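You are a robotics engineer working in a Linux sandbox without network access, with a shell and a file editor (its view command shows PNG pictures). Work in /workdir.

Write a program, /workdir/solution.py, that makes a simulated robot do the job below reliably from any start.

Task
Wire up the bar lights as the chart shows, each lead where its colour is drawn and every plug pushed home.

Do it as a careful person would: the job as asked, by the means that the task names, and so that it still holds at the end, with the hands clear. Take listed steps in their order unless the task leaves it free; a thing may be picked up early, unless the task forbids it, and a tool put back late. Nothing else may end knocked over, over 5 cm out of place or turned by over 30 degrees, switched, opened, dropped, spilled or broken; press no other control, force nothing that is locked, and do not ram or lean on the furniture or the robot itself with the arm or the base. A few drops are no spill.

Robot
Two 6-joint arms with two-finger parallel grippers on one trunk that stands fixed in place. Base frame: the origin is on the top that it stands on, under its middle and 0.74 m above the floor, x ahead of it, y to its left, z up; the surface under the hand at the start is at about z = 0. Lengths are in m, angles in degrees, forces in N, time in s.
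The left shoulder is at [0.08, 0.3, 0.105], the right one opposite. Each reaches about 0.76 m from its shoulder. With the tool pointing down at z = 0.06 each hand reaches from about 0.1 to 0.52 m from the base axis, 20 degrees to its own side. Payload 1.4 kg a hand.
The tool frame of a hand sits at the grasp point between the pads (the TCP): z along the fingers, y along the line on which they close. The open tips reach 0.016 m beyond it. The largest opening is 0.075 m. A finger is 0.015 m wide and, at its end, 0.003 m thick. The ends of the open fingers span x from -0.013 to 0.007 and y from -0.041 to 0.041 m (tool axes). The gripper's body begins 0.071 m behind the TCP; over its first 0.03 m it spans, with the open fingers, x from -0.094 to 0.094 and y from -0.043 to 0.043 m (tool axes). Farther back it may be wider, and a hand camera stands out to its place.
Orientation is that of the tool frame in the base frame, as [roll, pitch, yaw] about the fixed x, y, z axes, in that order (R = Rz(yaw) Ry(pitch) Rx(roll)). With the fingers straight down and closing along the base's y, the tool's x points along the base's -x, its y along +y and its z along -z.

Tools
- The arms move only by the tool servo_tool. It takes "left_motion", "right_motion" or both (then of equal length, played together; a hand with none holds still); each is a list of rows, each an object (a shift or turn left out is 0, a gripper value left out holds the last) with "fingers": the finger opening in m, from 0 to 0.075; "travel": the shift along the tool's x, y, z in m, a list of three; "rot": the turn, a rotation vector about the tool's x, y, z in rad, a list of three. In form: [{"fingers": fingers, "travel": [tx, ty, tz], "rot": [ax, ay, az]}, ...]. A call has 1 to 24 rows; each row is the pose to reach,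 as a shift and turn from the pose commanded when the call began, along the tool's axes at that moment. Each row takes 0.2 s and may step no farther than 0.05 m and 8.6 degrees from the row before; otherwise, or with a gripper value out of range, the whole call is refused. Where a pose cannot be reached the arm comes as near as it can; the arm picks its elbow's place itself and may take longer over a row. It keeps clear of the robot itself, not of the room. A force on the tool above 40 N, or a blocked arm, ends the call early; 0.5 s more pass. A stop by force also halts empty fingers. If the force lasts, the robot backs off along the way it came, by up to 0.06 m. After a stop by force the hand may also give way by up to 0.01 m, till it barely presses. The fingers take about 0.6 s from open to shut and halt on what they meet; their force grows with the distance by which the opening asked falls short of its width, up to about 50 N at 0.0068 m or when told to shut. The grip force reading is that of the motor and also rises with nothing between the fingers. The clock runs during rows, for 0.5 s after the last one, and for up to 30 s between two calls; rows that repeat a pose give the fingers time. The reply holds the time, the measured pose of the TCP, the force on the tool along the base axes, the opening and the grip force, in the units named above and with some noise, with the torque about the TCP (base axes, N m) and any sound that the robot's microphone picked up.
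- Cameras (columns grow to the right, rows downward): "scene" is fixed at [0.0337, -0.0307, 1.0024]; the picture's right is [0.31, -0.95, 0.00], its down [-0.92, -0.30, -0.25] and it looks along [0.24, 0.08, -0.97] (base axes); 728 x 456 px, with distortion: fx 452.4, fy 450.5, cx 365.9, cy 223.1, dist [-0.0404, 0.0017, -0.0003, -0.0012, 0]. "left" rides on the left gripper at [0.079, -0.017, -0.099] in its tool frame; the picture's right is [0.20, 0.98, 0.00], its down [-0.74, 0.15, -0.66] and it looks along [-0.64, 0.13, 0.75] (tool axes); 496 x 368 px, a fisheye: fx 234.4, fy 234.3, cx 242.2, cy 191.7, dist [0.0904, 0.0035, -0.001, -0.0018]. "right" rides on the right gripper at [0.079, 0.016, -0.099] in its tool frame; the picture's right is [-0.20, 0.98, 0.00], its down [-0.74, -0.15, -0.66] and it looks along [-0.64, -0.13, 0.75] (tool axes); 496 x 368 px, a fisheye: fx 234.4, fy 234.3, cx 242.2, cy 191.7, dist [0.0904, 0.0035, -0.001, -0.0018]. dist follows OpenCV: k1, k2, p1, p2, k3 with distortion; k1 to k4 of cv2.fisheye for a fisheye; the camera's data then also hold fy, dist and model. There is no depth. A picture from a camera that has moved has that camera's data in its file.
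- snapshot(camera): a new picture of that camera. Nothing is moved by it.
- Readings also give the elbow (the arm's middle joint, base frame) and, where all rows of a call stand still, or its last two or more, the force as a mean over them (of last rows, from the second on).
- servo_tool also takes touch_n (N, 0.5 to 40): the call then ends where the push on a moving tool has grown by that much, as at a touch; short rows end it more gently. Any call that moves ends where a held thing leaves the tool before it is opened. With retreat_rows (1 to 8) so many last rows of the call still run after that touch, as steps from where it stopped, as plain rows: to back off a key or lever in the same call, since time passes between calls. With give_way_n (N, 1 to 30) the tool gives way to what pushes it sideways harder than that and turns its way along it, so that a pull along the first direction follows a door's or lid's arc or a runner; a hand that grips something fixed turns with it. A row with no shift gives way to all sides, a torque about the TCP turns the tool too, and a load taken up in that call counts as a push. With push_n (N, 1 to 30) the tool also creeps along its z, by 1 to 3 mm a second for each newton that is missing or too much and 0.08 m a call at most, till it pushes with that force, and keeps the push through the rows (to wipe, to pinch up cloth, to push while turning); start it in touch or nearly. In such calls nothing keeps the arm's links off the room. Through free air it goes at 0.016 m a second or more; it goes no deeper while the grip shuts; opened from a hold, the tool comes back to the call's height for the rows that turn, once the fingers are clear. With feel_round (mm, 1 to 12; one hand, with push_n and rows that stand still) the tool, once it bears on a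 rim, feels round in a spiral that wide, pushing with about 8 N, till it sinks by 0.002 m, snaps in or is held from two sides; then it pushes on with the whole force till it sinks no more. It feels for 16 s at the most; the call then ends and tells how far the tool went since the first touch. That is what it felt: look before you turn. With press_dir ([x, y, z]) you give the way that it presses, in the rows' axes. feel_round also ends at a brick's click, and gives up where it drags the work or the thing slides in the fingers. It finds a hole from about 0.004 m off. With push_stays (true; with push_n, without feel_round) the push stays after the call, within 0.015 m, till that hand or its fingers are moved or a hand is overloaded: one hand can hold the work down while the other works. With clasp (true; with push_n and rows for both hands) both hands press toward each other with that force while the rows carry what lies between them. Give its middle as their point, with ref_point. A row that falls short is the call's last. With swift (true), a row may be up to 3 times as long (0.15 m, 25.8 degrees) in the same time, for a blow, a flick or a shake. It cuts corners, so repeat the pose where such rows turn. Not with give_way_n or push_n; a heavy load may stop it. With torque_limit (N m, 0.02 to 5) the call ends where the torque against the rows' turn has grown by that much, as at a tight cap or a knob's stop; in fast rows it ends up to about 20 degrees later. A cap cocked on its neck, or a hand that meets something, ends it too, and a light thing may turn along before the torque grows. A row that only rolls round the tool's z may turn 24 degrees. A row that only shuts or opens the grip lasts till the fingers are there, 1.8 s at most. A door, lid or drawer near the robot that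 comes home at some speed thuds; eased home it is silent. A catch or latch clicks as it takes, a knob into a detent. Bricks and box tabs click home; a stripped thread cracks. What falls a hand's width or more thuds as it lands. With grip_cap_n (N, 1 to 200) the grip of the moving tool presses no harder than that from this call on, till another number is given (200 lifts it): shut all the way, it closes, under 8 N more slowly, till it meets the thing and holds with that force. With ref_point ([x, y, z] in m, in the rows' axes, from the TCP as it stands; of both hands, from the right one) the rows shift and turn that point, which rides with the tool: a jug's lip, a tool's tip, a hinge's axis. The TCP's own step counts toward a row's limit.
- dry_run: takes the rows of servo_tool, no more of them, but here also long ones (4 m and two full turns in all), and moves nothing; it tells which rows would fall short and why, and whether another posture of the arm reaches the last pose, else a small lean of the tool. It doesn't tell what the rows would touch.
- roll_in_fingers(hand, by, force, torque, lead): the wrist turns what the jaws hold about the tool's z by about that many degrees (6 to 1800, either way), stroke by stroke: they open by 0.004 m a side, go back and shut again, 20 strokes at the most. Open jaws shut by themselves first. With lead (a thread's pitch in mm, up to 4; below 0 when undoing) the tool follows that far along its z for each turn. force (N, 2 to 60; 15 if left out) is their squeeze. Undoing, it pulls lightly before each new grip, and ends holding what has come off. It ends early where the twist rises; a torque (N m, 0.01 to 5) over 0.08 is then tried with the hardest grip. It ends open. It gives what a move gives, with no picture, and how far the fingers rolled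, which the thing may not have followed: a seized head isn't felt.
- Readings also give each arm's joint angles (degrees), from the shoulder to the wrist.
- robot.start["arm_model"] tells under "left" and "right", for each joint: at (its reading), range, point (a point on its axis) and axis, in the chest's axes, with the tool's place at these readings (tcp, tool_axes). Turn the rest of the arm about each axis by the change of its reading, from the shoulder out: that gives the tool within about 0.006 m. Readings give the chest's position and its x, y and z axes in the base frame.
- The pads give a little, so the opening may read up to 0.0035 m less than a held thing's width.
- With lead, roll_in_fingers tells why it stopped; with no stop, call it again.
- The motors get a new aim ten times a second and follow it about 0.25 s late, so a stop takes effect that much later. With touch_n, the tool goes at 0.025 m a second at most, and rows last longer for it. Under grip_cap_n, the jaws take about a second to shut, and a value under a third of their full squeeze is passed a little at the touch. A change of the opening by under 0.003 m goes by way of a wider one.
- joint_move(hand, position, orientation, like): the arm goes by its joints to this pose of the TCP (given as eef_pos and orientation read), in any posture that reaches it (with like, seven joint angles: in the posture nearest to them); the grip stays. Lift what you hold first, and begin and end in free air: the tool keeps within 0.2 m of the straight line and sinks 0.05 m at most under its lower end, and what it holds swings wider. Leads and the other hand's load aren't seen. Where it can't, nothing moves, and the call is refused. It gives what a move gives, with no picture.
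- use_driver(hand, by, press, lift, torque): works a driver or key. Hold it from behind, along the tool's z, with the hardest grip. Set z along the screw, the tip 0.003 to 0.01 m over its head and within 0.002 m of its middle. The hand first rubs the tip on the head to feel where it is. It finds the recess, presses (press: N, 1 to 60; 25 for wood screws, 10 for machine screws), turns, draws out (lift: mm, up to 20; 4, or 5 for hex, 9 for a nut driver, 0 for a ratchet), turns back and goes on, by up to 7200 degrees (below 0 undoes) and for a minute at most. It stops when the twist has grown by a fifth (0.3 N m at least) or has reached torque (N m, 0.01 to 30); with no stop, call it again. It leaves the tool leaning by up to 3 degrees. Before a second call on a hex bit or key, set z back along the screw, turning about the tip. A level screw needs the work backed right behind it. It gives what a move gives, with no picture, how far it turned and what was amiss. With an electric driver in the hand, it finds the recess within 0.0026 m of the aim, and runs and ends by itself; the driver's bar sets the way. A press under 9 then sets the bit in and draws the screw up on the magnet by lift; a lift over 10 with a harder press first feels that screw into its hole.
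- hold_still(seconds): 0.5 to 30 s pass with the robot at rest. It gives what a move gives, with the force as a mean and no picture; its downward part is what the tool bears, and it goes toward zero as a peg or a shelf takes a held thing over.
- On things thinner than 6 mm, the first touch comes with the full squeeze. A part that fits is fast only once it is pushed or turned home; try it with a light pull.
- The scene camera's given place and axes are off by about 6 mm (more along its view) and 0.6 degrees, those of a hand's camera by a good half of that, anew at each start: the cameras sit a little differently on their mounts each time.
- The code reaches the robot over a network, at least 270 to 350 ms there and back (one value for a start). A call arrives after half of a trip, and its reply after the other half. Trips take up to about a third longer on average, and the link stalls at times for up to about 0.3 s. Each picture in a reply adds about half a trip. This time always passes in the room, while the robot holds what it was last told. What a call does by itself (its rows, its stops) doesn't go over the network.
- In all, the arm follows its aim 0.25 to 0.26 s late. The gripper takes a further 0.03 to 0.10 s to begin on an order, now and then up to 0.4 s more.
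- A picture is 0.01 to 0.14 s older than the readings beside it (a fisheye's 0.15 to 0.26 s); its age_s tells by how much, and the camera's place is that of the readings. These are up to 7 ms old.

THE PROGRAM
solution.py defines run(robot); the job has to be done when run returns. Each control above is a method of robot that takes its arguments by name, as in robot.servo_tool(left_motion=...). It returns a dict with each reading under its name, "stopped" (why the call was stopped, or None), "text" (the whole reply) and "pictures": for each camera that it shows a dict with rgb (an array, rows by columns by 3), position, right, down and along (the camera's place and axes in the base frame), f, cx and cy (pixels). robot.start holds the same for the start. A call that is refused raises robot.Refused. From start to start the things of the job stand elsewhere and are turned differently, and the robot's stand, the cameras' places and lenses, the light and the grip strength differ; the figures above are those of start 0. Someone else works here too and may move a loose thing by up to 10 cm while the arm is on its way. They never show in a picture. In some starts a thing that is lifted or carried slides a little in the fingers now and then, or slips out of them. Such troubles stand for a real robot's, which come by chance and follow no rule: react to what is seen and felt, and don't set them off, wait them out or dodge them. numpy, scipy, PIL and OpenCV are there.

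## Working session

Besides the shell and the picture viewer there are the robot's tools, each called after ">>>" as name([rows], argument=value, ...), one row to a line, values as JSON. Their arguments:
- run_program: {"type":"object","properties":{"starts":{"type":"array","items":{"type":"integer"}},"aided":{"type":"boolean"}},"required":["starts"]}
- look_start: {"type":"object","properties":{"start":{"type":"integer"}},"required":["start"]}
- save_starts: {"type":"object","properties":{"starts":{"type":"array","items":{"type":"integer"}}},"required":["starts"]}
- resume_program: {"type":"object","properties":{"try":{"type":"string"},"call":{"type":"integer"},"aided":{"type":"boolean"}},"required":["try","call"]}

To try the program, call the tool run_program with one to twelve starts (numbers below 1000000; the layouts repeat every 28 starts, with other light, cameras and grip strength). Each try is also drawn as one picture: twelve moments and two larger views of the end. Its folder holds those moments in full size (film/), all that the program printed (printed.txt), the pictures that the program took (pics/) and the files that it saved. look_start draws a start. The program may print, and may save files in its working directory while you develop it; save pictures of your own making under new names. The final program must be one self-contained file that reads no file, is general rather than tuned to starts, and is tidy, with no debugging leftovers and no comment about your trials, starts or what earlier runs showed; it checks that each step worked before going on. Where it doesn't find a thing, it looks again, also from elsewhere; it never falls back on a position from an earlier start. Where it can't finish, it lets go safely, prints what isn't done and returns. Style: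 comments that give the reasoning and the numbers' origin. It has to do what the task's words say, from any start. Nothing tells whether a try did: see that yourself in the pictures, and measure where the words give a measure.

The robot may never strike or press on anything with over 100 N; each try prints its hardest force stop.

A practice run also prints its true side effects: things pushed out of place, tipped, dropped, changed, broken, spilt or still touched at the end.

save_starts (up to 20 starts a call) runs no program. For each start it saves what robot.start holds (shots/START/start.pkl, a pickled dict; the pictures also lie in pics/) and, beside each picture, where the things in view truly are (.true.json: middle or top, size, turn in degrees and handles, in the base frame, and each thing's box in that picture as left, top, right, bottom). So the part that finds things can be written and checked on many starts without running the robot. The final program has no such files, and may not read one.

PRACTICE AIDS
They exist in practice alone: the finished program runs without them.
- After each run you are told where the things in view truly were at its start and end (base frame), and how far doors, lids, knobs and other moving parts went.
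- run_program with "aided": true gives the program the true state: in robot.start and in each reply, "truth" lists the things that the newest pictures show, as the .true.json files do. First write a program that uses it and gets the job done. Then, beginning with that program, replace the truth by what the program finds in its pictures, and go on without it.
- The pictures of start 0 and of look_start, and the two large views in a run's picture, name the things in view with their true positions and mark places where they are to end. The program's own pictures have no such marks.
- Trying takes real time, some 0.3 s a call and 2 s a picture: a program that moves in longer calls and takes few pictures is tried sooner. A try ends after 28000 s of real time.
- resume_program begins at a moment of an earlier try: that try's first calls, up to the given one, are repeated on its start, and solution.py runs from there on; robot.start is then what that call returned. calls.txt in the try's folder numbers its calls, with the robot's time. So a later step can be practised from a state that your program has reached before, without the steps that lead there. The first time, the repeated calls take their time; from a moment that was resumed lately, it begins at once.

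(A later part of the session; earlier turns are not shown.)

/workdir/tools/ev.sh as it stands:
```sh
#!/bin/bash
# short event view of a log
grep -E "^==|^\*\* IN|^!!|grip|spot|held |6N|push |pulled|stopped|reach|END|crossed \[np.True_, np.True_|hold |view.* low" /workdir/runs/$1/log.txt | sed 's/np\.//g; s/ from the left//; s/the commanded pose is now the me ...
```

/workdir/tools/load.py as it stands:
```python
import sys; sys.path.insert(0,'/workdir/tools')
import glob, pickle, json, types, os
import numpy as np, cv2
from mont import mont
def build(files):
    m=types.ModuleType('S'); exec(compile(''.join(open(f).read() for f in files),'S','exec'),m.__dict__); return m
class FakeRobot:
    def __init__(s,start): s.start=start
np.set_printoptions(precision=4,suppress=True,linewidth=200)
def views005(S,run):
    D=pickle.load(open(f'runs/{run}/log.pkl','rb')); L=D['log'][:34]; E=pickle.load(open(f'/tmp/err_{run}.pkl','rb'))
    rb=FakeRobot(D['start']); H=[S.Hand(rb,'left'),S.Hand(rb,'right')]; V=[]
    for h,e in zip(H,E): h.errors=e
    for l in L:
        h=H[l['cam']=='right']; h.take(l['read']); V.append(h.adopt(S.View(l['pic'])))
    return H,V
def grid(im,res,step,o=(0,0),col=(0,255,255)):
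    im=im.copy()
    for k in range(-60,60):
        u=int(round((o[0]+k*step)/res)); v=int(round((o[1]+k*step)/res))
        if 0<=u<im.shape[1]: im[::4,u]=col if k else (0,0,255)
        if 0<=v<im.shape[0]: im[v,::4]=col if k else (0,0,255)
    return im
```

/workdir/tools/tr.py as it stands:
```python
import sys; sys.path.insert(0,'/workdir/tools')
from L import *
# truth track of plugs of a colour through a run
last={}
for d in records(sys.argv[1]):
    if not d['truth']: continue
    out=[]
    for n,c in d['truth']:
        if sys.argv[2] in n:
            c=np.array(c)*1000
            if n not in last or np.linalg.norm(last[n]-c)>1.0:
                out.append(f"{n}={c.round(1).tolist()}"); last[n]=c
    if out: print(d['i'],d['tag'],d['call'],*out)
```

```bash
cd /workdir; sed -i 's/grep -E "^==/grep -E "pop|^==/' tools/ev.sh; tools/ev.sh 016_start4 120; echo; tools/ev.sh 016_start19 120 | grep -v "push 17.*True\|6N\|held True"
```

```text
== socket 6 (yellow) try 0 plug [0.412 0.092 0.006] -102.936 
 grip left [-0.005, 35.0, 12.0, 18.0, 0.021] 0.64 v20 | hold [ 0.7 0. -1.9] 31.121 table -0.448
 held True [ 0.663 0. -0.433] 36.952
 6N [-6.9 -2.3 -0.2] [-8.4 2.4 1.3] False
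 push 17 [ 0.571 -0.916 -0.078] [ 2.1 -3.3 0.2] True [ 0.063 -0.163 0.002]
** IN socket 6 (yellow)
== socket 7 (yellow) try 0 plug [0.367 0.024 0.006] -49.19 
 grip left [-0.036, 20.0, 0.0, 0.0, 0.03] 1.88 v26 | hold [29.1 0. 10.5] 20.176 table 0.279
 spot [0.329 0.12 0.006] -45.0 -45.898 0.29
 ** call 78 128.3 ['heard: pop']
!! SETBACK a plug was pulled out of its socket
== socket 7 (yellow) try 1 plug [0.362 0.026 0.006] 149.385 
 grip right [-0.005, 35.0, 0.0, 0.0, 0.03] 0.01 v33 | hold [ 0.744 0. -0.03 ] 34.834 table 0.462
 held True [ 2.7 -0. 0.5] 34.797
 6N [-7.6 1.3 -0.6] [-10.2 -0.4 -0.3] False
 push 17 [-0.609 -0.752 0.384] [3. 1.6 1.3] True [-0.065 0.04 0.07 ]
** IN socket 7 (yellow)
== socket 6 (yellow) try 1 plug [0.337 0.116 0.006] -27.836 
 grip left [-0.005, 35.0, 0.0, 0.0, 0.03] 0.0 v39 | hold [1.6 0. 0. ] 34.729 table 0.375
 held True [1.8 0. 1. ] 38.72
 6N [-8.7 -2. 0.2] [-5.7 -1.3 1.2] False
 push 17 [-1.7 -1. 1.1] [-4.4 4.2 -1.8] True [ 0.165 -0.402 0.047]
** IN socket 6 (yellow)
== socket 8 (blue) try 0 plug [ 0.319 -0.016 0.006] 114.18 
 grip right [-0.005, 35.0, 0.0, 0.0, 0.03] 3.0 v45 | hold [ 0.805 0. -0.025] 34.936 table 0.651
 held True [ 2.8 -0. 2.5] 36.392
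 6N [-7. -1.1 0.1] [-11.7 -0.6 -1.3] False
 push 17 [-0.1 -2.1 0.5] [3.3 0. 1.9] True [0.151 0.092 0.132]
** IN socket 8 (blue)
== socket 3 (red) try 0 plug [ 0.446 -0.241 0.006] 68.966 
 grip right [-0.005, 20.0, -36.0, 0.0, 0.021] 2.67 v51 | hold [ 0.2 0. -4.1] 20.091 table -0.436
 crossed [True_, True_] 1
!! snagged yellow
 grip right [-0.036, 20.0, 0.0, 0.0, 0.03] 1.75 v57 | hold [29.6 0. 11.1] 19.656 table -0.442
 spot [ 0.329 -0.24 0.006] 75.0 72.323 0.81
 crossed [True_, True_] 1
 spot [ 0.249 -0.24 0.006] 30.0 38.437 0.33
 ** call 192 321.8 ["right hand out of reach, approached as far as the arm can: row 3 (row 3: the arm would meet the rob
 ** call 194 324.0 ["right hand out of reach, approached as far as the arm can: row 1 (row 1: the arm would meet the rob
!! SETBACK the arm was stopped on its way
 ** call 195 325.2 ["right hand out of reach, approached as far as the arm can: row 2 (row 2: the arm would meet the rob
== socket 5 (blue) try 0 plug [ 0.284 -0.054 0.006] 72.881 
 grip right [-0.036, 20.0, 0.0, 0.0, 0.021] 2.03 v62 | hold [27.8 0. 10.2] 20.13 table 0.521
 grip right [-0.005, 35.0, 0.0, 0.0, 0.03] 0.0 v68 | hold [ 0.894 0. -0.012] 34.774 table -0.102
 spot [ 0.329 -0.06 0.006] 75.0 74.479 0.15
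 held True [ 1.8 -0. 0.4] 35.592
 6N [-11.1 2.1 0.5] [-9.7 -4.4 -0.5] False
 push 17 [-3.4 -0.4 1. ] [3. 3.2 1.1] True [ 0.457 -0.852 -0.235]
** IN socket 5 (blue)
== socket 2 (green) try 0 plug [0.304 0.227 0.006] -69.606 
 grip left [-0.005, 35.0, 0.0, 0.0, 0.03] 0.0 v74 | hold [ 1.5 0. -0.1] 34.838 table 1.147
 held True [3. 0. 1.] 37.845
 6N [-11.9 -1.3 0.3] [-8.6 1.5 -0.5] False
 push 17 [ 1.3 -1. 1.8] [ 0.2 -0.7 1.4] False [-0.077 0.495 -0.156]
 push 22 [-2.6 -1. 1.1] [ 7.2 -0.9 -1.4] True [-0.459 -0.506 0.032]
** IN socket 2 (green)
== socket 4 (green) try 0 plug [0.261 0.2 0.006] -72.754 
 grip left [-0.005, 35.0, 0.0, 0.0, 0.03] 0.0 v80 | hold [ 0.334 0. -0.116] 35.187 table 1.454
 held True [2.3 0. 0.6] 36.146
 6N [-13.2 -1.7 0.3] [-8.3 2. -0.8] False
 push 17 [-2.4 0.6 0.8] [-2.8 3.9 -3.7] True [-0.043 -0.479 0.067]
** IN socket 4 (green)
== socket 1 (red) try 0 plug [ 0.306 -0.219 0.006] -95.097 
 ** call 306 484.9 ["left hand out of reach, approached as far as the arm can: row 4 (row 4: the arm would meet the robo
 ** call 307 486.4 ["left hand out of reach, approached as far as the arm can: row 1 (row 1: the arm would meet the robo
!! SETBACK the fingers didn't close on the plug alone
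== socket 1 (red) try 1 plug [ 0.28 -0.051 0.006] -105.617 
 grip right [-0.008, 20.0, 0.0, 0.0, 0.021] 1.3 v94 | hold [2.3 0. 3.5] 19.948 table 0.235
 crossed [True_, True_] 1
 grip left [-0.005, 35.0, 0.0, 0.0, 0.03] 0.0 v100 | hold [ 0.483 0. -0.127] 35.303 table 2.256
 spot [0.289 0.04 0.006] 15.0 35.682 0.29
 held True [ 0.092 -0. 0.867] 39.719
 6N [-6.8 2.1 0.8] [-5.4 0.2 1.3] False
 push 17 [0.2 0.2 1.9] [-2.8 -1.1 -2.1] True [0.149 0.166 0.256]
** IN socket 1 (red)
== socket 3 (red) try 2 plug [ 0.262 -0.281 0.006] -21.093 
!! SETBACK the plug isn't where it was
== search red [ 0.262 -0.281 0.006]
== socket 3 (red) try 4 plug [ 0.363 -0.04 0.006] -11.577 
 grip right [-0.005, 35.0, 0.0, 0.0, 0.03] 3.0 v109 | hold [-0.618 0. -0.089] 35.455 table 0.0
!! snagged yellow
 spot [0.329 0. 0.006] -15.0 -13.347 0.17
!! SETBACK the plug isn't where it was
END real 1030.846 cpu 79.353

== socket 3 (red) try 0 plug [ 0.398 -0.042 0.006] 103.728 
 grip right [-0.005, 35.0, -12.0, 0.0, 0.03] 0.09 v20 | hold [ 1.5 0. -2.4] 34.686 table 1.064
** IN socket 3 (red)
== socket 1 (red) try 0 plug [0.388 0.014 0.006] 4.747 
 grip left [-0.005, 35.0, 0.0, 0.0, 0.03] 0.0 v26 | hold [-0.328 0. -0.115] 35.546 table 2.642
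** IN socket 1 (red)
== socket 6 (yellow) try 0 plug [0.422 0.161 0.006] -109.579 
!! SETBACK the fingers didn't close on the plug alone
== socket 6 (yellow) try 1 plug [0.426 0.146 0.006] -108.885 
 grip left [-0.005, 35.0, 12.0, 0.0, 0.021] 0.24 v36 | hold [ 1. 0. -2.1] 35.062 table 1.558
** IN socket 6 (yellow)
== socket 7 (yellow) try 0 plug [0.442 0.132 0.006] -83.193 
!! SETBACK the fingers didn't close on the plug alone
== socket 7 (yellow) try 1 plug [0.438 0.123 0.006] -96.803 
!! SETBACK the fingers didn't close on the plug alone
== socket 7 (yellow) try 2 plug [0.44 0.124 0.006] -91.269 
!! SETBACK the fingers didn't close on the plug alone
== socket 7 (yellow) try 3 plug [0.438 0.124 0.006] -93.695 
!! SETBACK the plug isn't where it was
== socket 7 (yellow) try 4 plug [0.443 0.124 0.006] -90.407 
!! SETBACK the plug isn't where it was
== socket 7 (yellow) try 5 plug [0.387 0.252 0.006] 118.636 
!! SETBACK the plug isn't where it was
== socket 7 (yellow) try 6 plug [0.441 0.124 0.006] -88.156 
!! SETBACK the plug isn't where it was
== socket 7 (yellow) try 7 plug [0.443 0.124 0.006] -88.123 
!! SETBACK the plug isn't where it was
== search yellow [0.443 0.124 0.006]
== socket 2 (green) try 0 plug [0.324 0.046 0.006] -66.98 
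 grip left [-0.005, 35.0, 0.0, 0.0, 0.03] 0.0 v68 | hold [ 0.282 0. -0.061] 34.957 table 3.603
** IN socket 2 (green)
== socket 4 (green) try 0 plug [0.274 0.03 0.006] -43.707 
 grip left [-0.005, 35.0, 0.0, 0.0, 0.021] 2.66 v74 | hold [-0.648 0. -0.362] 35.408 table 4.964
** IN socket 4 (green)
== socket 7 (yellow) try 9 plug [0.44 0.129 0.006] -95.68 
!! SETBACK the fingers didn't close on the plug alone
== socket 7 (yellow) try 10 plug [0.436 0.128 0.006] -92.65 
!! SETBACK the fingers didn't close on the plug alone
== socket 7 (yellow) try 11 plug [0.44 0.127 0.006] -95.077 
!! SETBACK the fingers didn't close on the plug alone
== socket 8 (blue) try 0 plug [ 0.15 -0.005 0.006] 84.991 
 grip right [-0.005, 35.0, 0.0, 0.0, 0.03] 0.01 v93 | hold [ 0.384 0. -0.16 ] 35.365 table 6.117
** IN socket 8 (blue)
== socket 5 (blue) try 0 plug [0.217 0.026 0.006] 84.355 
 grip right [-0.005, 35.0, 0.0, 0.0, 0.03] 0.0 v99 | hold [ 1.008 0. -0.167] 35.294 table 5.183
** IN socket 5 (blue)
== inspect
END real 987.918 cpu 175.565
```

```bash
cd /workdir; grep -E "^==|grip|view|low fit|tip|shut|!!" runs/016_start19/log.txt | awk '/socket 6.*try 0/,/search/' | cut -c1-150; python3 tools/tr.py 016_start19 yellow | awk '!s[$4 $5 $6 $7 $8 $9 $10 $11]++' | head -30
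```

```text
== socket 6 from the left (yellow) try 0 plug [0.422 0.161 0.006] -109.579 
  grip left [-0.036, 35.0, -36.0, 180.0, 0.021] 3.34
  [view 30 l look c=94] [423.6 160.  114.5]
  grip left [-0.036, 6.0, 12.0, 0.0, 0.03] 2.55
  [view 31 l look c=96] [416.1 194.   81.6]
  grip left [-0.036, 6.0, 12.0, 0.0, 0.03] 2.35
  [view 32 l low c=98] [425.8 189.6  37.5]
   low fit [-3.8 -0.4] -0.625 0.533 0.937874 1.0 [416.3 154.4   8.2]
   tip [431.2 192.6   5.7] off [-0.742  0.278  0.94 ]
  shut    t=170.8 c=101 p=[424.9 189.6  19.2] lag=[-2.9  0.2 -7.9] F=[-0.3 -0.5  3.1] gap=0.0
!! SETBACK the fingers didn't close on the plug alone
  [view 33 l look c=104] [413.1 193.5  81.9]
== socket 6 from the left (yellow) try 1 plug [0.426 0.146 0.006] -108.885 
  grip left [-0.005, 20.0, 24.0, 0.0, 0.021] 1.51
  [view 34 l look c=106] [429.2 144.9 116.7]
  grip left [-0.005, 35.0, 12.0, 0.0, 0.021] 0.64
  [view 35 l look c=108] [381.5 184.3  76.6]
  grip left [-0.005, 35.0, 12.0, 0.0, 0.021] 0.24
  [view 36 l low c=110] [390.2 182.7  37.3]
   low fit [ 0.471 -0.991] 0.514 0.867 0.9526396 1.0 [397.6 169.1   8.5]
   tip [398.5 179.2   4.4] off [-0.377  0.066  0.361]
  shut    t=190.7 c=113 p=[394.5 184.4  19.8] lag=[-3.3  3.  -7.2] F=[ 0.1 -0.2  4.3] gap=0.0112
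  [view 37 l look c=115] [379.6 186.   75.3]
  [view 38 l look c=117] [383.2  -4.5  85. ]
  [view 39 l look c=131] [416.9 -48.2 108.7]
== socket 7 from the left (yellow) try 0 plug [0.442 0.132 0.006] -83.193 
  grip left [-0.036, 20.0, 24.0, 0.0, 0.03] 5.48
  [view 40 l look c=133] [436.8 126.8 112.9]
  grip left [-0.036, 20.0, 24.0, 0.0, 0.03] 2.44
  [view 41 l look c=135] [408.6 170.2  81.6]
  grip left [-0.036, 20.0, 24.0, 0.0, 0.03] 2.32
  [view 42 l low c=137] [427.1 168.6  38.1]
   low fit [ 1.3 -4.3] -2.345 0.467 0.8647343 1.0 [439.7 126.9   6.1]
   tip [441.9 168.4  10.8] off [-2.5  0.7  3.7]
  shut    t=242.9 c=140 p=[434.4 167.9  18.7] lag=[ -3.8   3.1 -11.2] F=[-2.  -0.1  6.3] gap=0.0
!! SETBACK the fingers didn't close on the plug alone
  [view 43 l look c=143] [413.9 170.4  75. ]
== socket 7 from the left (yellow) try 1 plug [0.438 0.123 0.006] -96.803 
  grip left [-0.036, 20.0, 24.0, 0.0, 0.021] 2.85
  [view 44 l look c=145] [436.7 121.1 115.6]
  grip left [-0.036, 20.0, 24.0, 0.0, 0.021] 2.81
  [view 45 l look c=147] [406.1 167.5  79.2]
  grip left [-0.036, 20.0, 24.0, 0.0, 0.021] 2.81
  [view 46 l low c=149] [426.  166.1  38.1]
   low fit [-0.5 -1.5] -2.621 0.682 0.9178632 0.796875 [438.8 124.9   7.4]
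   tip [440.6 165.8   8.3] off [-2.5  0.1  2.4]
  shut    t=273.0 c=152 p=[433.8 166.   19.6] lag=[ -3.    2.5 -10.1] F=[-2.6 -0.5  4. ] gap=0.0
!! SETBACK the fingers didn't close on the plug alone
  [view 47 l look c=155] [413.1 166.7  76.3]
== socket 7 from the left (yellow) try 2 plug [0.44  0.124 0.006] -91.269 
  grip left [-0.036, 20.0, 36.0, 0.0, 0.03] 3.36
  [view 48 l look c=157] [436.7 122.5 115.5]
  grip left [-0.036, 20.0, 36.0, 0.0, 0.03] 3.36
  [view 49 l look c=159] [383.2 167.2  82.9]
  grip left [-0.036, 20.0, 36.0, 0.0, 0.03] 3.36
  [view 50 l low c=161] [415.5 169.1  36.9]
   low fit [ 1.4 -3.4] -1.777 0.5 0.8024001 1.0 [439.  125.7   7.1]
   tip [441.5 164.3  14.5] off [-0.5 -2.4  3.6]
  shut    t=306.1 c=164 p=[434.4 166.   18.2] lag=[-4.4  2.9 -8.7] F=[-2.1  0.   2. ] gap=0.0
!! SETBACK the fingers didn't close on the plug alone
  [view 51 l look c=167] [405.3 168.7  69.9]
== socket 7 from the left (yellow) try 3 plug [0.438 0.124 0.006] -93.695 
  grip left [-0.036, 20.0, 12.0, 0.0, 0.021] 3.83
  [view 52 l look c=169] [436.6 121.8 115.7]
!! SETBACK the plug isn't where it was
  [view 53 l look c=171] [436.6 121.8 115.7]
== socket 7 from the left (yellow) try 4 plug [0.443 0.124 0.006] -90.407 
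  grip left [-0.036, 20.0, 36.0, 0.0, 0.021] 3.91
  [view 54 l look c=173] [436.5 121.8 115.8]
!! SETBACK the plug isn't where it was
  [view 55 l look c=175] [436.6 121.8 115.9]
== socket 7 from the left (yellow) try 5 plug [0.387 0.252 0.006] 118.636 
  grip left [-0.005, 20.0, 0.0, 180.0, 0.03] 1.43
  [view 56 l look c=177] [397.4 232.1 114. ]
  grip left [-0.036, 20.0, 36.0, 0.0, 0.021] 4.11
  [view 57 l look c=179] [435.2 123.9 115.6]
!! SETBACK the plug isn't where it was
  [view 58 l look c=181] [435.2 123.9 115.6]
== socket 7 from the left (yellow) try 6 plug [0.441 0.124 0.006] -88.156 
  grip left [-0.036, 6.0, -24.0, 180.0, 0.03] 3.79
  [view 59 l look c=183] [435.6 122.1 115. ]
!! SETBACK the plug isn't where it was
  [view 60 l look c=185] [435.6 122.1 115.1]
== socket 7 from the left (yellow) try 7 plug [0.443 0.124 0.006] -88.123 
  grip left [-0.036, 20.0, 24.0, -18.0, 0.03] 3.85
  [view 61 l look c=187] [435.7 121.9 115.1]
!! SETBACK the plug isn't where it was
  [view 62 l look c=189] [435.7 121.9 115.1]
== search yellow [0.443 0.124 0.006]
0 survey 3 yellow plug=[401.0, 172.0, 7.0] yellow plug=[420.0, 156.0, 7.0]
33 look 104 yellow plug=[402.0, 172.0, 7.0] yellow plug=[431.0, 151.0, 7.0]
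37 look 115 yellow plug=[385.0, 174.0, 62.0] yellow plug=[431.0, 151.0, 7.0]
38 look 117 yellow plug=[399.0, -3.0, 71.0] yellow plug=[438.0, 132.0, 7.0]
39 look 131 yellow plug=[435.0, -48.0, 39.0] yellow plug=[443.0, 130.0, 7.0]
43 look 143 yellow plug=[435.0, -48.0, 39.0] yellow plug=[442.0, 128.0, 7.0]
47 look 155 yellow plug=[435.0, -48.0, 39.0] yellow plug=[443.0, 129.0, 7.0]
51 look 167 yellow plug=[435.0, -48.0, 39.0] yellow plug=[444.0, 127.0, 6.0]
70 look 207 yellow plug=[435.0, -48.0, 39.0] yellow plug=[443.0, 127.0, 6.0]
71 look 221 yellow plug=[435.0, -48.0, 39.0] yellow plug=[443.0, 128.0, 6.0]
81 look 259 yellow plug=[435.0, -48.0, 39.0] yellow plug=[441.0, 131.0, 7.0]
86 look 273 yellow plug=[435.0, -48.0, 39.0] yellow plug=[444.0, 132.0, 6.0]
90 look 285 yellow plug=[435.0, -48.0, 39.0] yellow plug=[444.0, 131.0, 6.0]
```

```bash
cd /workdir; python3 tools/L.py 016_start19 f 30 31 32 33 40 41 42 43 44 46 50 52
```

```text
(no output)
```

View /workdir/v/a.png

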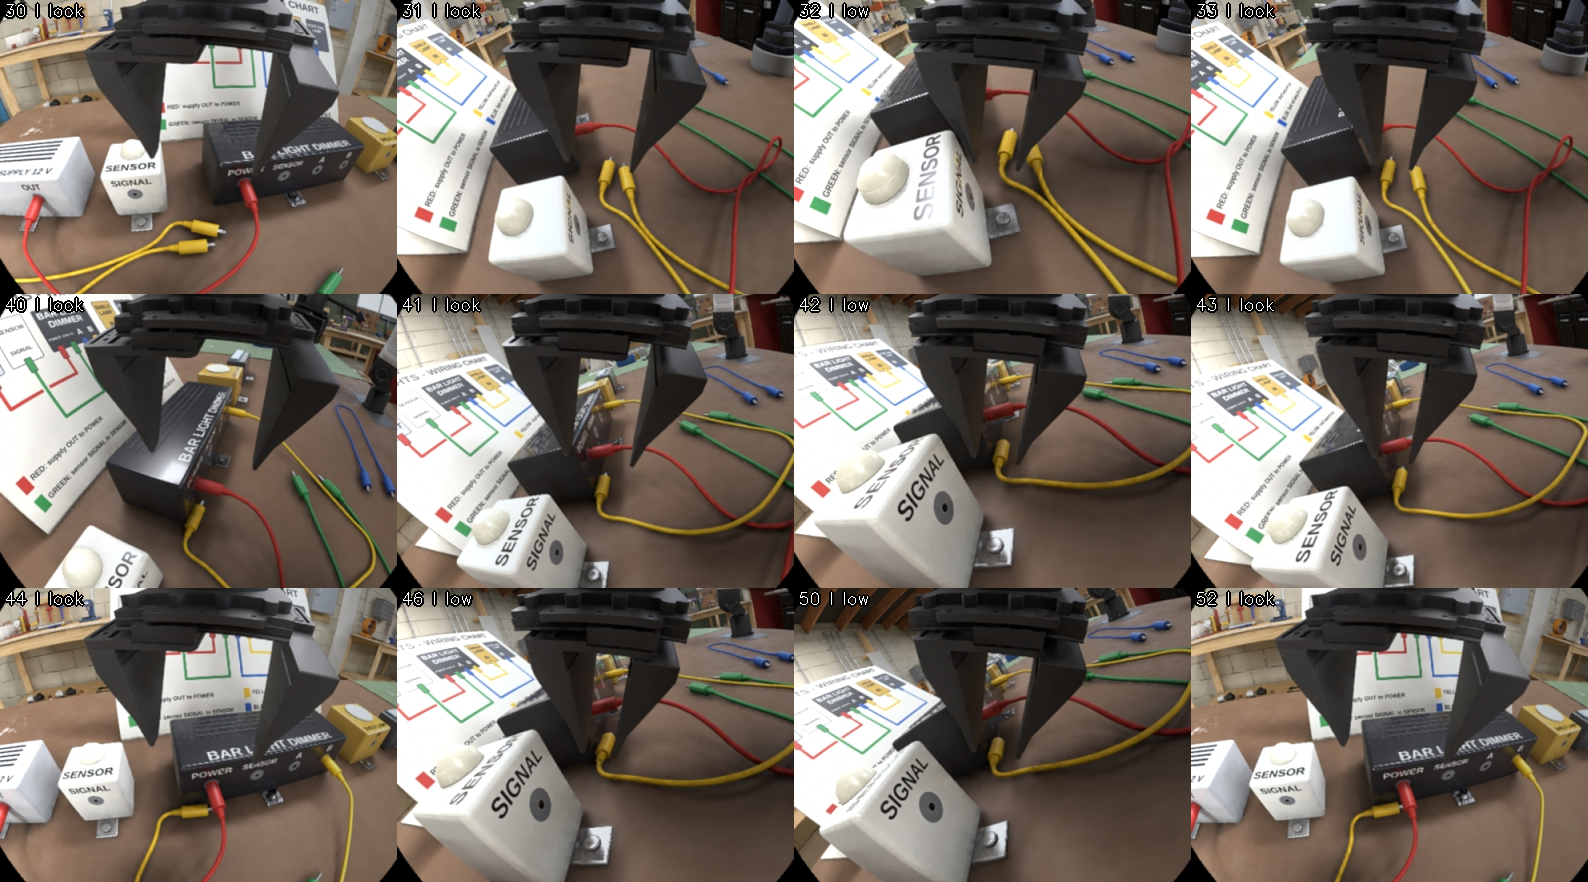

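```bash
cd /workdir; grep -E "meet the rob" runs/016_start4/log.txt | cut -c1-330; grep -E "^==|grip|view|spot|tip|shut|!!|call" runs/016_start4/log.txt | awk '/socket 3.*try 0/,/socket 5/' | cut -c1-130;  grep -E "^==|grip|view|spot|tip|shut|!!|call" runs/016_start4/log.txt | awk '/socket 1.*try 0/,/socket 1.*try 1/' | cut -c1-130; tools/ev.sh 016_start11 120 | grep -v "push 17.*True\|6N\|held True"
```

```text
      ** call 192 321.8 ["right hand out of reach, approached as far as the arm can: row 3 (row 3: the arm would meet the robot's body; short by 0.008 m and 2.0 degrees)"]
      ** call 194 324.0 ["right hand out of reach, approached as far as the arm can: row 1 (row 1: the arm would meet the robot's body; short by 0.02 m and 5.0 degrees)"]
      ** call 195 325.2 ["right hand out of reach, approached as far as the arm can: row 2 (row 2: the arm would meet the robot's body; short by 0.01 m and 0.0 degrees)"]
      ** call 306 484.9 ["left hand out of reach, approached as far as the arm can: row 4 (row 4: the arm would meet the robot's body; short by 0.007 m and 0.0 degrees)"]
      ** call 307 486.4 ["left hand out of reach, approached as far as the arm can: row 1 (row 1: the arm would meet the robot's body; short by 0.014 m and 1.0 degrees)"]
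== socket 3 from the left (red) try 0 plug [ 0.446 -0.241  0.006] 68.966 
  grip right [0.008, 35.0, -36.0, 0.0, 0.021] 2.66
  [view 49 r look c=165] [ 439.1 -220.5  116. ]
  grip right [-0.005, 20.0, -36.0, 0.0, 0.021] 2.71
  [view 50 r look c=167] [ 395.4 -228.4   82.2]
  grip right [-0.005, 20.0, -36.0, 0.0, 0.021] 2.67
  [view 51 r low c=169] [ 424.7 -239.1   39.9]
   tip [ 442.4 -247.8    6.3] off [-0.994  0.341 -0.907]
  shut    t=291.1 c=172 p=[ 433.6 -244.4   19. ] lag=[ -8.   -2.1 -14.1] F=[-1.4  0.   5.3] gap=0.0108
  [view 52 r look c=174] [ 388.6 -258.6   65.9]
!! snagged yellow
  spot [ 0.289 -0.22   0.006] 75.0 72.323 0.92
  [view 53 r look c=176] [ 292.9 -229.5   84.7]
  spot [ 0.329 -0.24   0.006] 75.0 72.323 0.81
  [view 54 r look c=181] [ 326.  -247.4   81.4]
  grip right [-0.005, 35.0, 0.0, 0.0, 0.03] 3.0
  [view 55 r look c=183] [ 357.9 -227.1  115.3]
  grip right [-0.036, 20.0, 0.0, 0.0, 0.03] 1.75
  [view 56 r look c=185] [ 323.  -275.7   77.7]
  grip right [-0.036, 20.0, 0.0, 0.0, 0.03] 1.75
  [view 57 r low c=187] [ 324.3 -276.2   35. ]
   tip [ 317.5 -274.6   -0.5] off [-2.4  0.3 -1. ]
  shut    t=316.9 c=189 p=[ 317.  -274.3   16.8] lag=[-2.4 -0.6 -3.9] F=[-0.4 -2.   2.8] gap=0.002
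  [view 58 r look c=191] [ 291.2 -304.1   77.3]
  spot [ 0.249 -0.24   0.006] 30.0 38.437 0.33
      ** call 192 321.8 ["right hand out of reach, approached as far as the arm can: row 3 (row 3: the arm would meet the robot's 
      ** call 194 324.0 ["right hand out of reach, approached as far as the arm can: row 1 (row 1: the arm would meet the robot's 
!! SETBACK the arm was stopped on its way
      ** call 195 325.2 ["right hand out of reach, approached as far as the arm can: row 2 (row 2: the arm would meet the robot's 
  [view 59 r look c=198] [ 229.6 -266.9   85.2]
== socket 5 from the left (blue) try 0 plug [ 0.284 -0.054  0.006] 72.881 
== socket 1 from the left (red) try 0 plug [ 0.306 -0.219  0.006] -95.097 
  grip left [-0.005, 35.0, 0.0, 0.0, 0.03] 0.65
  [view 84 l look c=297] [ 310.6 -174.8  117.3]
  grip left [-0.005, 35.0, -12.0, -18.0, 0.03] 0.83
  [view 85 l look c=299] [ 237.9 -242.1  117.2]
  grip left [-0.005, 35.0, -12.0, -18.0, 0.03] 0.63
  [view 86 l look c=301] [ 255.3 -257.9   84.7]
  grip left [-0.005, 35.0, -12.0, 0.0, 0.03] 0.43
  [view 87 l look c=303] [ 249.4 -257.1   83.4]
  [view 88 l low c=305] [ 247.4 -264.1   41.9]
      ** call 306 484.9 ["left hand out of reach, approached as far as the arm can: row 4 (row 4: the arm would meet the robot's b
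   tip [ 246.9 -272.2   11.3] off [-1.   0.7  6.1]
      ** call 307 486.4 ["left hand out of reach, approached as far as the arm can: row 1 (row 1: the arm would meet the robot's b
  shut    t=487.6 c=308 p=[ 245.6 -270.3   31.9] lag=[-1.3  2.7 -4.2] F=[0.  0.1 0.6] gap=0.0
!! SETBACK the fingers didn't close on the plug alone
  [view 89 l look c=311] [ 244.8 -256.8   74.5]
== socket 1 from the left (red) try 1 plug [ 0.28  -0.051  0.006] -105.617 
== socket 3 (red) try 0 plug [0.376 0.012 0.006] 104.356 aside
 grip right [-0.005, 35.0, 0.0, 0.0, 0.03] 1.01 v38 | hold [-0.207 0. -0.082] 34.997 table 0.679
 spot [0.329 0.06 0.006] 105.0 104.778 0.2
== socket 7 (yellow) try 0 plug [0.422 0.212 0.006] 57.501 
 grip left [-0.005, 35.0, 0.0, 180.0, 0.03] 1.43 v44 | hold [-8.2 0. -0. ] -145.345 table -0.382
 grip left [-0.005, 35.0, 0.0, 0.0, 0.03] 0.0 v50 | hold [ 0.129 0. -0.003] 34.749 table 1.79
 spot [0.309 0.12 0.006] -120.0 -124.492 0.37
** IN socket 7 (yellow)
== socket 6 (yellow) try 0 plug [0.436 0.14 0.006] -58.383 
 grip left [-0.005, 35.0, -12.0, 0.0, 0.03] 0.19 v56 | hold [ 2.9 0. -2.2] 34.678 table -0.875
 held False [ 2.9 0. -2.2] 34.678
 push 17 [-2.3 -1.3 -3.5] [ 2.2 -3.5 2.4] False [ 0.438 -0.992 -0.052]
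 push 22 [-2.1 -1.4 -3.3] [-3.9 2.8 -0.9] False [-0.271 -1.101 0.027]
 push 17 [-1.2 -1.3 -3.7] [-0.7 1.5 0.9] False [-0.151 -0.183 -0.105]
 push 22 [-1. -0.7 -4.1] [-1.3 0.3 -2.3] False [-0.454 -0.593 -0.157]
 push 26 [-0.8 0.4 -4.9] [ 4.5 -4.6 2.2] False [-0.596 -0.615 0.127]
 pulled [27.8 -2.2 7.7] [ 0.3 0.7 -0.1]
 held False [ 2.9 0. -2.2] 34.678
 push 17 [-2.5 0.2 -4.1] [ 5.2 -4.6 1.1] False [-0.279 -0.993 -0.067]
 push 22 [-2.7 -0.2 -3.5] [-3.8 2.9 1. ] False [-0.458 -0.588 0.043]
 push 17 [-1.7 0.4 -3.8] [ 0.4 -1.3 0.5] False [-0.297 -0.49 -0.037]
 push 22 [-2.4 -0.4 -4.5] [ 2.8 -5. 1.3] False [-0.303 -0.483 -0.036]
 push 26 [-0.1 -3.1 -5.9] [ 1.9 -2.8 -0.5] False [-0.066 -0.196 0.25 ]
 pulled [27.3 -4.4 6.7] [ 0.2 1.8 -0.3]
 spot [0.329 0.12 0.006] 15.0 14.62 0.2
!! SETBACK the plug has moved
== socket 6 (yellow) try 2 plug [0.355 0.432 0.006] 67.349 
!! SETBACK the plug isn't where it was
== search yellow [0.355 0.432 0.006]
== socket 6 (yellow) try 4 plug [0.324 0.148 0.006] -26.091 
!! SETBACK the plug has moved
== socket 6 (yellow) try 5 plug [0.327 0.151 0.006] -39.429 
!! SETBACK the plug has moved
== search yellow [0.327 0.151 0.006]
== socket 3 (red) try 1 plug [ 0.338 -0.002 0.006] 87.291 
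 grip right [-0.005, 35.0, 0.0, 0.0, 0.03] 3.0 v86 | hold [-1.003 0. -1.372] 35.548 table 3.589
 crossed [True_, True_] 1
 held False [-1.003 0. -1.372] 35.548
** IN socket 3 (red)
== socket 1 (red) try 0 plug [0.346 0.099 0.006] 151.703 
!! SETBACK the fingers didn't close on the plug alone
== socket 1 (red) try 1 plug [0.365 0.169 0.006] 119.025 
!! SETBACK the fingers didn't close on the plug alone
== socket 1 (red) try 2 plug [0.37 0.176 0.006] 118.151 
!! SETBACK the fingers didn't close on the plug alone
== socket 1 (red) try 3 plug [0.374 0.181 0.006] 114.107 
!! SETBACK the fingers didn't close on the plug alone
== socket 1 (red) try 4 plug [0.376 0.18 0.006] 116.57 
 grip right [0.008, 20.0, -24.0, 0.0, 0.03] 4.62 v113 | hold [-14.7 0. -5.9] 20.004 table 1.074
 crossed [True_, True_] 0
 grip left [-0.005, 35.0, 0.0, 0.0, 0.021] 0.15 v119 | hold [1.5 0. 0. ] 34.884 table 1.245
 spot [0.329 0.1 0.006] -15.0 37.607 0.36
** IN socket 1 (red)
== socket 6 (yellow) try 7 plug [0.388 0.206 0.006] 23.924 
 grip left [0.002, 20.0, 0.0, 0.0, 0.03] 1.15 v125 | hold [-9.1 0. 0.4] 19.997 table -0.127
 grip left [-0.005, 35.0, 0.0, 0.0, 0.03] 3.0 v131 | hold [-0.371 0. -0.053] 35.277 table 2.48
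 spot [0.329 0.08 0.006] 15.0 14.454 0.29
 crossed [True_, True_] 1
!! snagged red
 grip left [-0.005, 35.0, 0.0, 0.0, 0.03] 3.0 v137 | hold [-1.442 0. -0.148] 35.514 table 2.903
 spot [0.329 0.06 0.006] 15.0 17.102 0.16
 crossed [True_, True_] 1
** IN socket 6 (yellow)
== socket 8 (blue) try 0 plug [0.278 0.15 0.006] 109.317 
 grip right [-0.036, 20.0, 0.0, 0.0, 0.021] 1.98 v144 | hold [28.5 0. 10.3] 20.278 table 2.176
 crossed [True_, True_] 1
 grip right [0.008, 20.0, 0.0, -18.0, 0.021] 2.44 v152 | hold [-14.6 0. -1. ] 20.273 table 2.932
 grip right [-0.005, 35.0, 0.0, 0.0, 0.03] 0.06 v158 | hold [ 1.162 0. -0.178] 35.306 table 3.005
 spot [0.269 0.1 0.006] 75.0 73.895 0.29
** IN socket 8 (blue)
== socket 2 (green) try 0 plug [0.228 0.153 0.006] -119.212 
 grip left [-0.005, 35.0, 0.0, 0.0, 0.03] 0.13 v164 | hold [-0.802 0. -0.013] 34.93 table 3.124
** IN socket 2 (green)
== socket 4 (green) try 0 plug [0.204 0.156 0.006] -103.01 
 grip left [-0.005, 35.0, 0.0, 0.0, 0.03] 0.0 v171 | hold [ 0.834 0. -0.078] 34.981 table 3.08
** IN socket 4 (green)
== socket 5 (blue) try 0 plug [ 0.226 -0.071 0.006] -126.13 
 grip left [-0.005, 35.0, 0.0, 0.0, 0.021] 0.45 v177 | hold [ 0.343 0. -0.102] 35.204 table 2.606
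!! snagged yellow
 spot [ 0.269 -0.02 0.006] -120.0 -122.154 0.26
END real 1448.112 cpu 164.16
```

```bash
cd /workdir; python3 tools/L.py 016_start4 f 24 26 27 28 49 51 52 54 55 57 58 59
```

```text
(no output)
```

View /workdir/v/a.png

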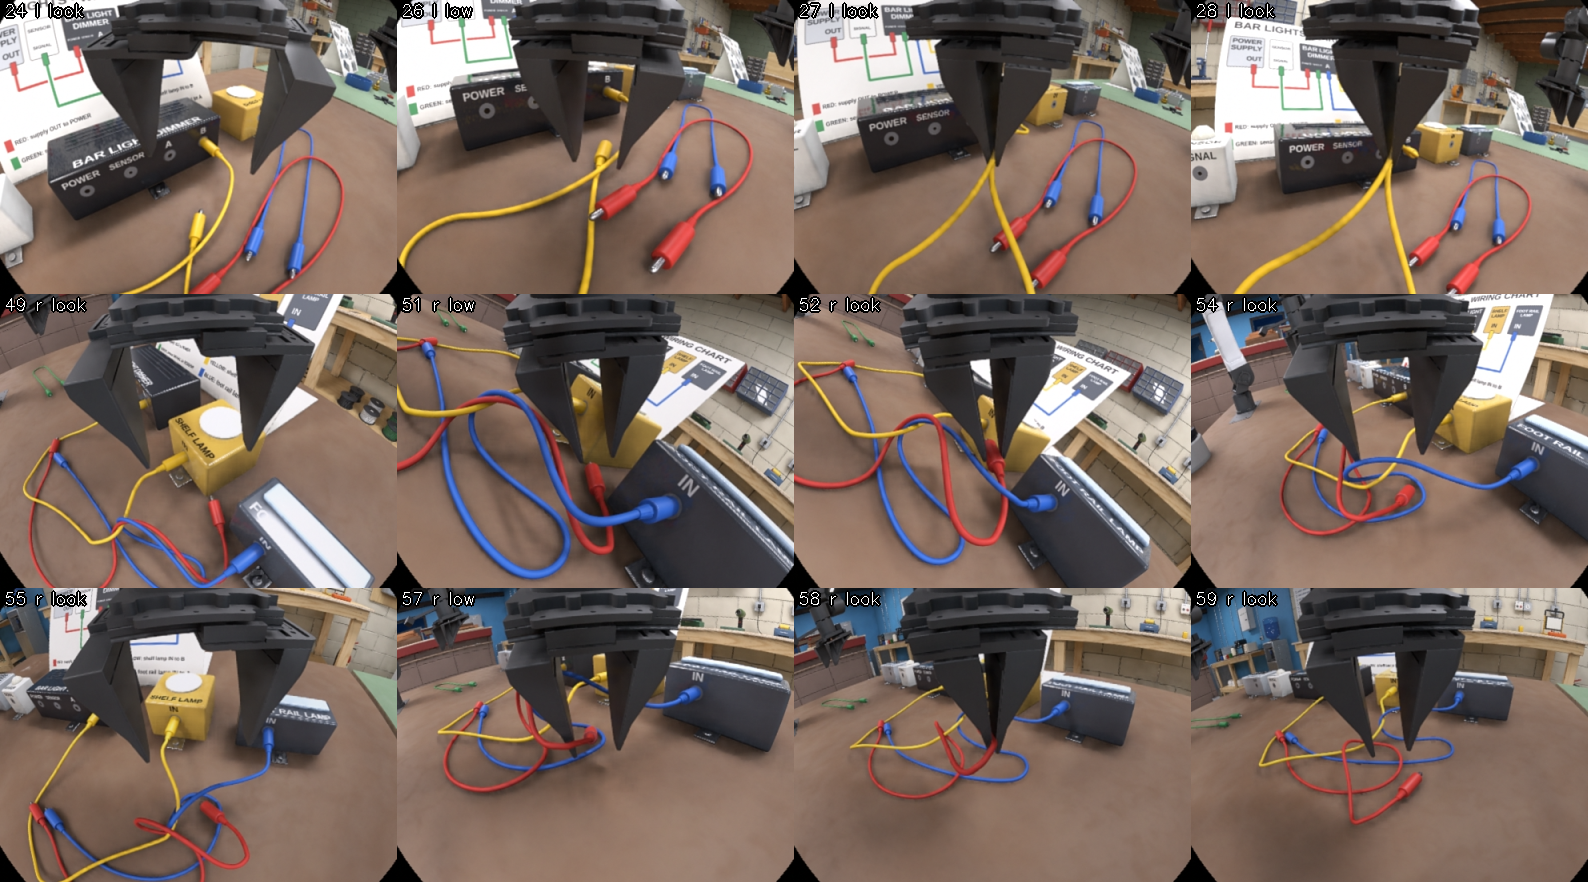

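```bash
cd /workdir; grep -E "^==|grip|view|spot|low fit|shut|!!|call|rim|snag" runs/016_start11/log.txt | awk '/socket 6.*try 0/,/socket 1.*try 4/' | cut -c1-110 | awk '/grip/{g=$0;next} {if(g!="" && /low c/)print g; print}' | grep -v "look c" | head -70; grep -h "snag " runs/016_*/log.txt | awk '{m=$2; if($3>m)m=$3; if($4>m)m=$4; if(m>0)printf "%d ",m}'
```

```text
== socket 6 from the left (yellow) try 0 plug [0.436 0.14  0.006] -58.383 
  grip left [-0.005, 35.0, -12.0, 0.0, 0.03] 0.19
  [view 56 l low c=143] [417.6 127.   38.3]
   low fit [-2.3  0.3] -1.86 0.233 0.3875088 1.0 [432.3 123.8   6.5]
  shut    t=246.6 c=146 p=[414.8 124.1  17.4] lag=[ -5.8   2.2 -10.5] F=[-0.3  0.5  3. ] gap=0.0115
   snag 0 0 0
   rim 2.7 0.4338397
   rim 3.7 0.4715365
   rim 3.2 0.5767169
   rim 6.0 0.0012289992
   rim 2.6 0.672952
   rim 4.1 0.23291211
   rim -5.0 0.0003918946
   rim 3.2 0.5470365
   rim 6.0 0.041814804
  spot [0.329 0.12  0.006] 15.0 14.62 0.2
  spot [0.329 0.12  0.006] 15.0 14.62 0.2
  grip left [-0.005, 35.0, 0.0, 0.0, 0.03] 0.0
  [view 68 l low c=209] [304.6 151.6  35.6]
   low fit [8.9 3.6] -0.692 0.2 0.051560324 1.0 [318.6 145.9   6.5]
!! SETBACK the plug has moved
== socket 6 from the left (yellow) try 2 plug [0.355 0.432 0.006] 67.349 
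!! SETBACK the plug isn't where it was
== search yellow [0.355 0.432 0.006]
== socket 6 from the left (yellow) try 4 plug [0.324 0.148 0.006] -26.091 
  grip left [-0.008, 35.0, 0.0, 0.0, 0.03] 0.15
  [view 76 l low c=226] [314.  160.8  34.8]
   low fit [ 8.4 -5. ] 0.748 0.3 0.0796929 1.0 [326.6 151.    6.5]
!! SETBACK the plug has moved
== socket 6 from the left (yellow) try 5 plug [0.327 0.151 0.006] -39.429 
  grip left [-0.005, 35.0, 12.0, 0.0, 0.03] 0.49
  [view 80 l low c=235] [311.7 152.5  39.2]
   low fit [-1.1  3.5] 0.084 0.067 0.14935775 1.0 [326.3 150.    6.5]
!! SETBACK the plug has moved
== search yellow [0.327 0.151 0.006]
== socket 3 from the left (red) try 1 plug [ 0.338 -0.002  0.006] 87.291 
  grip right [-0.005, 35.0, 0.0, 0.0, 0.03] 3.0
  [view 86 r low c=249] [337.1 -11.6  37.7]
   low fit [-0.058  0.734] 0.061 0.6 0.66355 1.0 [337.    0.8   9.1]
  shut    t=424.6 c=251 p=[334.5 -12.3  21.5] lag=[ -3.7  -7.2 -14.2] F=[-0.4  0.   5. ] gap=0.0114
   snag 0 0 18
   rim -1.5 0.4804436
   rim -1.6 0.4291558
   rim -2.7 0.45841607
      ** call 268 451.2 ['heard: snap']
== socket 1 from the left (red) try 0 plug [0.346 0.099 0.006] 151.703 
  grip right [-0.036, 6.0, -12.0, 0.0, 0.03] 1.95
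  [view 95 r low c=280] [371.2 124.   39.6]
   low fit [-1.372 -1.417] 2.085 0.652 0.8311334 0.8177083 [354.4 154.1   7.4]
  shut    t=474.1 c=283 p=[373.  123.3  19.6] lag=[ -3.4  -4.2 -15. ] F=[-2.5 -2.5  2.8] gap=0.0002
!! SETBACK the fingers didn't close on the plug alone
== socket 1 from the left (red) try 1 plug [0.365 0.169 0.006] 119.025 
  grip right [-0.036, 6.0, -24.0, 0.0, 0.021] 2.87
  [view 100 r low c=294] [366.9 128.   40.9]
   low fit [ 1.7 -2. ] -0.3 0.652 0.8806731 0.821875 [366.9 164.7   8.6]
  shut    t=498.6 c=297 p=[379.7 127.6  18.9] lag=[ -0.5  -3.9 -13.3] F=[-2.2 -2.7  3.2] gap=0.0
!! SETBACK the fingers didn't close on the plug alone
== socket 1 from the left (red) try 2 plug [0.37  0.176 0.006] 118.151 
  grip right [-0.036, 20.0, -24.0, 0.0, 0.021] 3.44
  [view 104 r low c=306] [376.3 129.7  41.5]
   low fit [ 1.7 -2.5] -3.955 0.632 0.88898647 0.6333333 [370.1 171.2   8.8]
  shut    t=525.9 c=309 p=[381.4 132.   19.8] lag=[ -2.9  -6.3 -14.8] F=[-1.6 -1.8  2.2] gap=0.0002
!! SETBACK the fingers didn't close on the plug alone
== socket 1 from the left (red) try 3 plug [0.374 0.181 0.006] 114.107 
  grip right [-0.036, 20.0, -36.0, 0.0, 0.021] 4.25
  [view 108 r low c=318] [367.9 128.2  39.5]
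   low fit [ 0.9 -4.4] -1.11 0.591 0.8922803 0.79895836 [375.1 174.5   8.2]
  shut    t=549.0 c=321 p=[379.9 132.8  18.1] lag=[ -0.3  -5.1 -14.2] F=[-1.2 -1.7  1.6] gap=0.0
!! SETBACK the fingers didn't close on the plug alone
== socket 1 from the left (red) try 4 plug [0.376 0.18  0.006] 116.57 
49 19 41 38 153 528 19 243 5 48 29 7 11 1 18 18 37 95 12 18 1 5 153 3 1 28 3 83 12 6 232 1 30 79 1 32 21 11 
```

```bash
cd /workdir; python3 tools/L.py 016_start11 f 57 58 59 65 66 67 68 76 77 78 86 87 92 93 94 98
```

```text
(no output)
```

View /workdir/v/a.png

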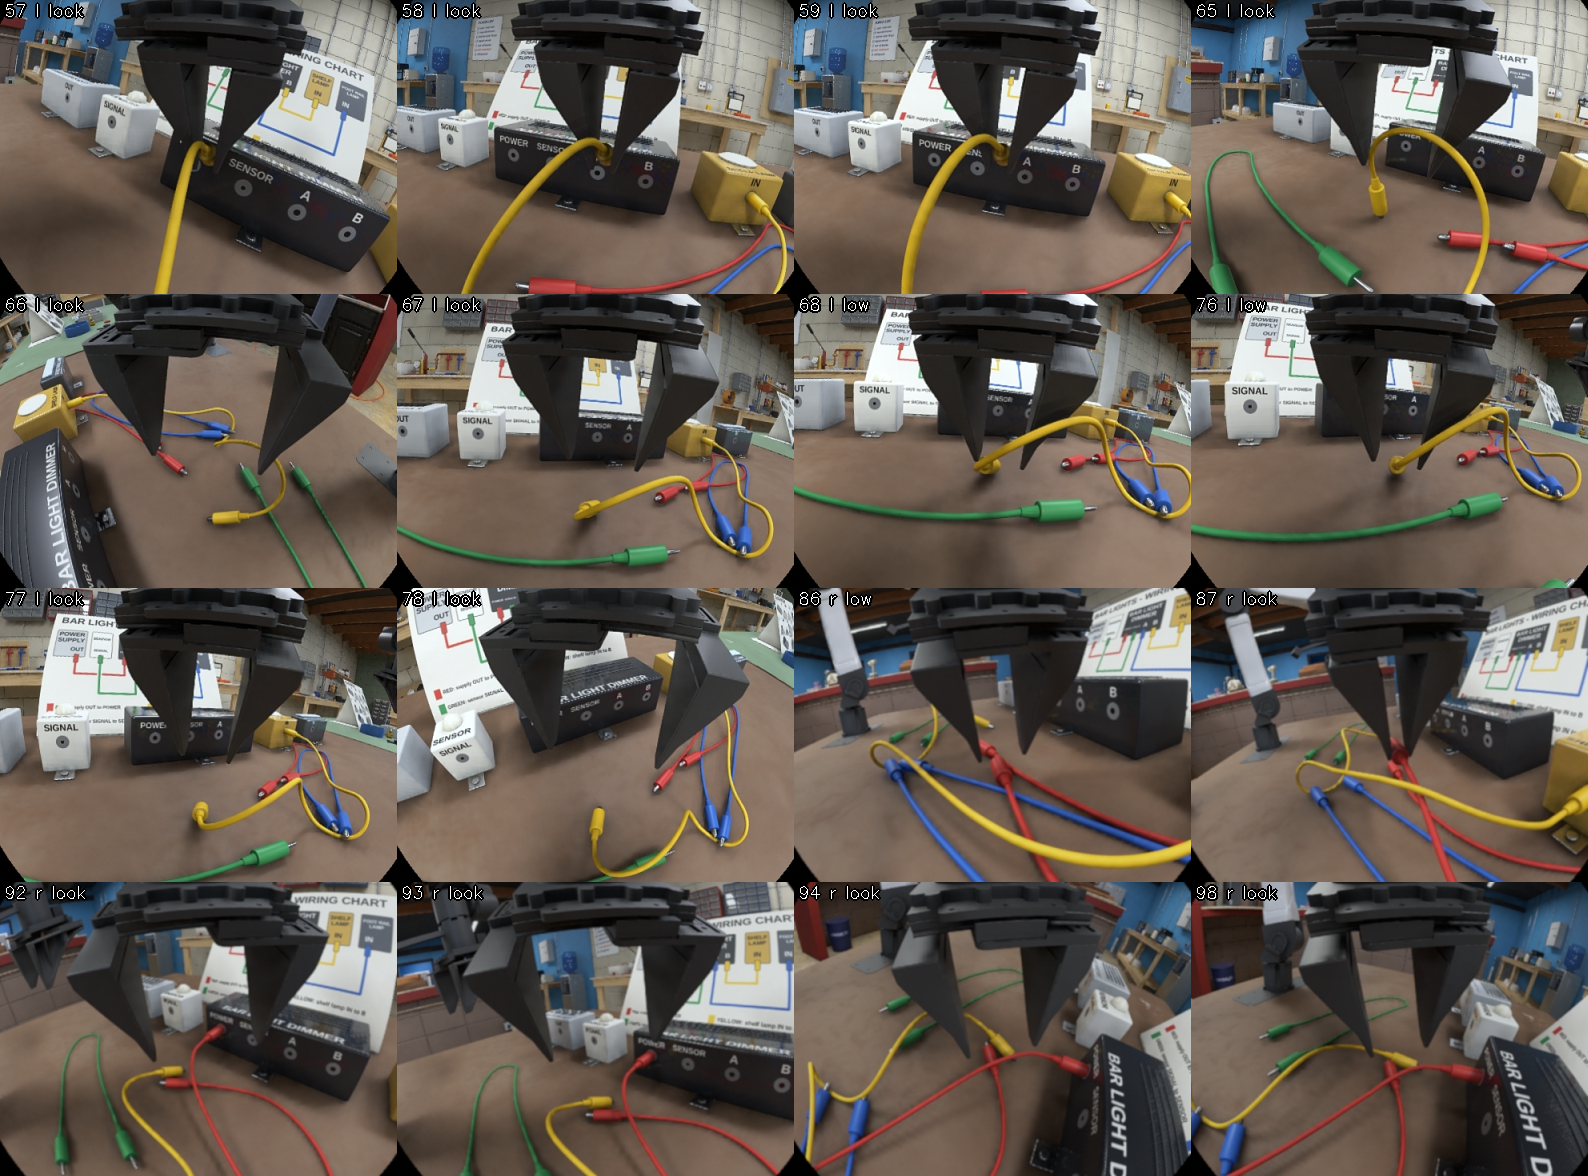

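```bash
cd /workdir; python3 tools/L.py 016_start11 z 55 56 57 58 59 67 68 76; python3 tools/tr.py 016_start11 yellow | awk '$1>=54 && $1<=68'
```

```text
54 look 139 yellow plug=[429.0, 127.0, 12.0] yellow plug=[436.0, -125.0, 40.0]
55 look 141 yellow plug=[429.0, 127.0, 12.0] yellow plug=[436.0, -125.0, 40.0]
56 low 143 yellow plug=[429.0, 127.0, 12.0] yellow plug=[436.0, -125.0, 40.0]
57 look 148 yellow plug=[420.0, 138.0, 65.0] yellow plug=[436.0, -125.0, 40.0]
58 look 150 yellow plug=[397.0, 43.0, 79.0] yellow plug=[436.0, -125.0, 40.0]
59 look 152 yellow plug=[396.0, 75.0, 78.0] yellow plug=[436.0, -125.0, 40.0]
60 look 154 yellow plug=[396.0, -56.0, 78.0] yellow plug=[436.0, -125.0, 40.0]
61 look 174 yellow plug=[398.0, 38.0, 78.0] yellow plug=[436.0, -125.0, 40.0]
62 look 176 yellow plug=[398.0, 75.0, 77.0] yellow plug=[436.0, -125.0, 40.0]
63 look 178 yellow plug=[397.0, -56.0, 76.0] yellow plug=[436.0, -125.0, 40.0]
64 look 198 yellow plug=[320.0, 117.0, 66.0] yellow plug=[436.0, -125.0, 40.0]
65 look 203 yellow plug=[327.0, 133.0, 23.0] yellow plug=[436.0, -125.0, 40.0]
66 look 205 yellow plug=[319.0, 150.0, 12.0] yellow plug=[436.0, -125.0, 40.0]
67 look 207 yellow plug=[319.0, 150.0, 12.0] yellow plug=[436.0, -125.0, 40.0]
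68 low 209 yellow plug=[323.0, 153.0, 11.0] yellow plug=[436.0, -125.0, 40.0]
```

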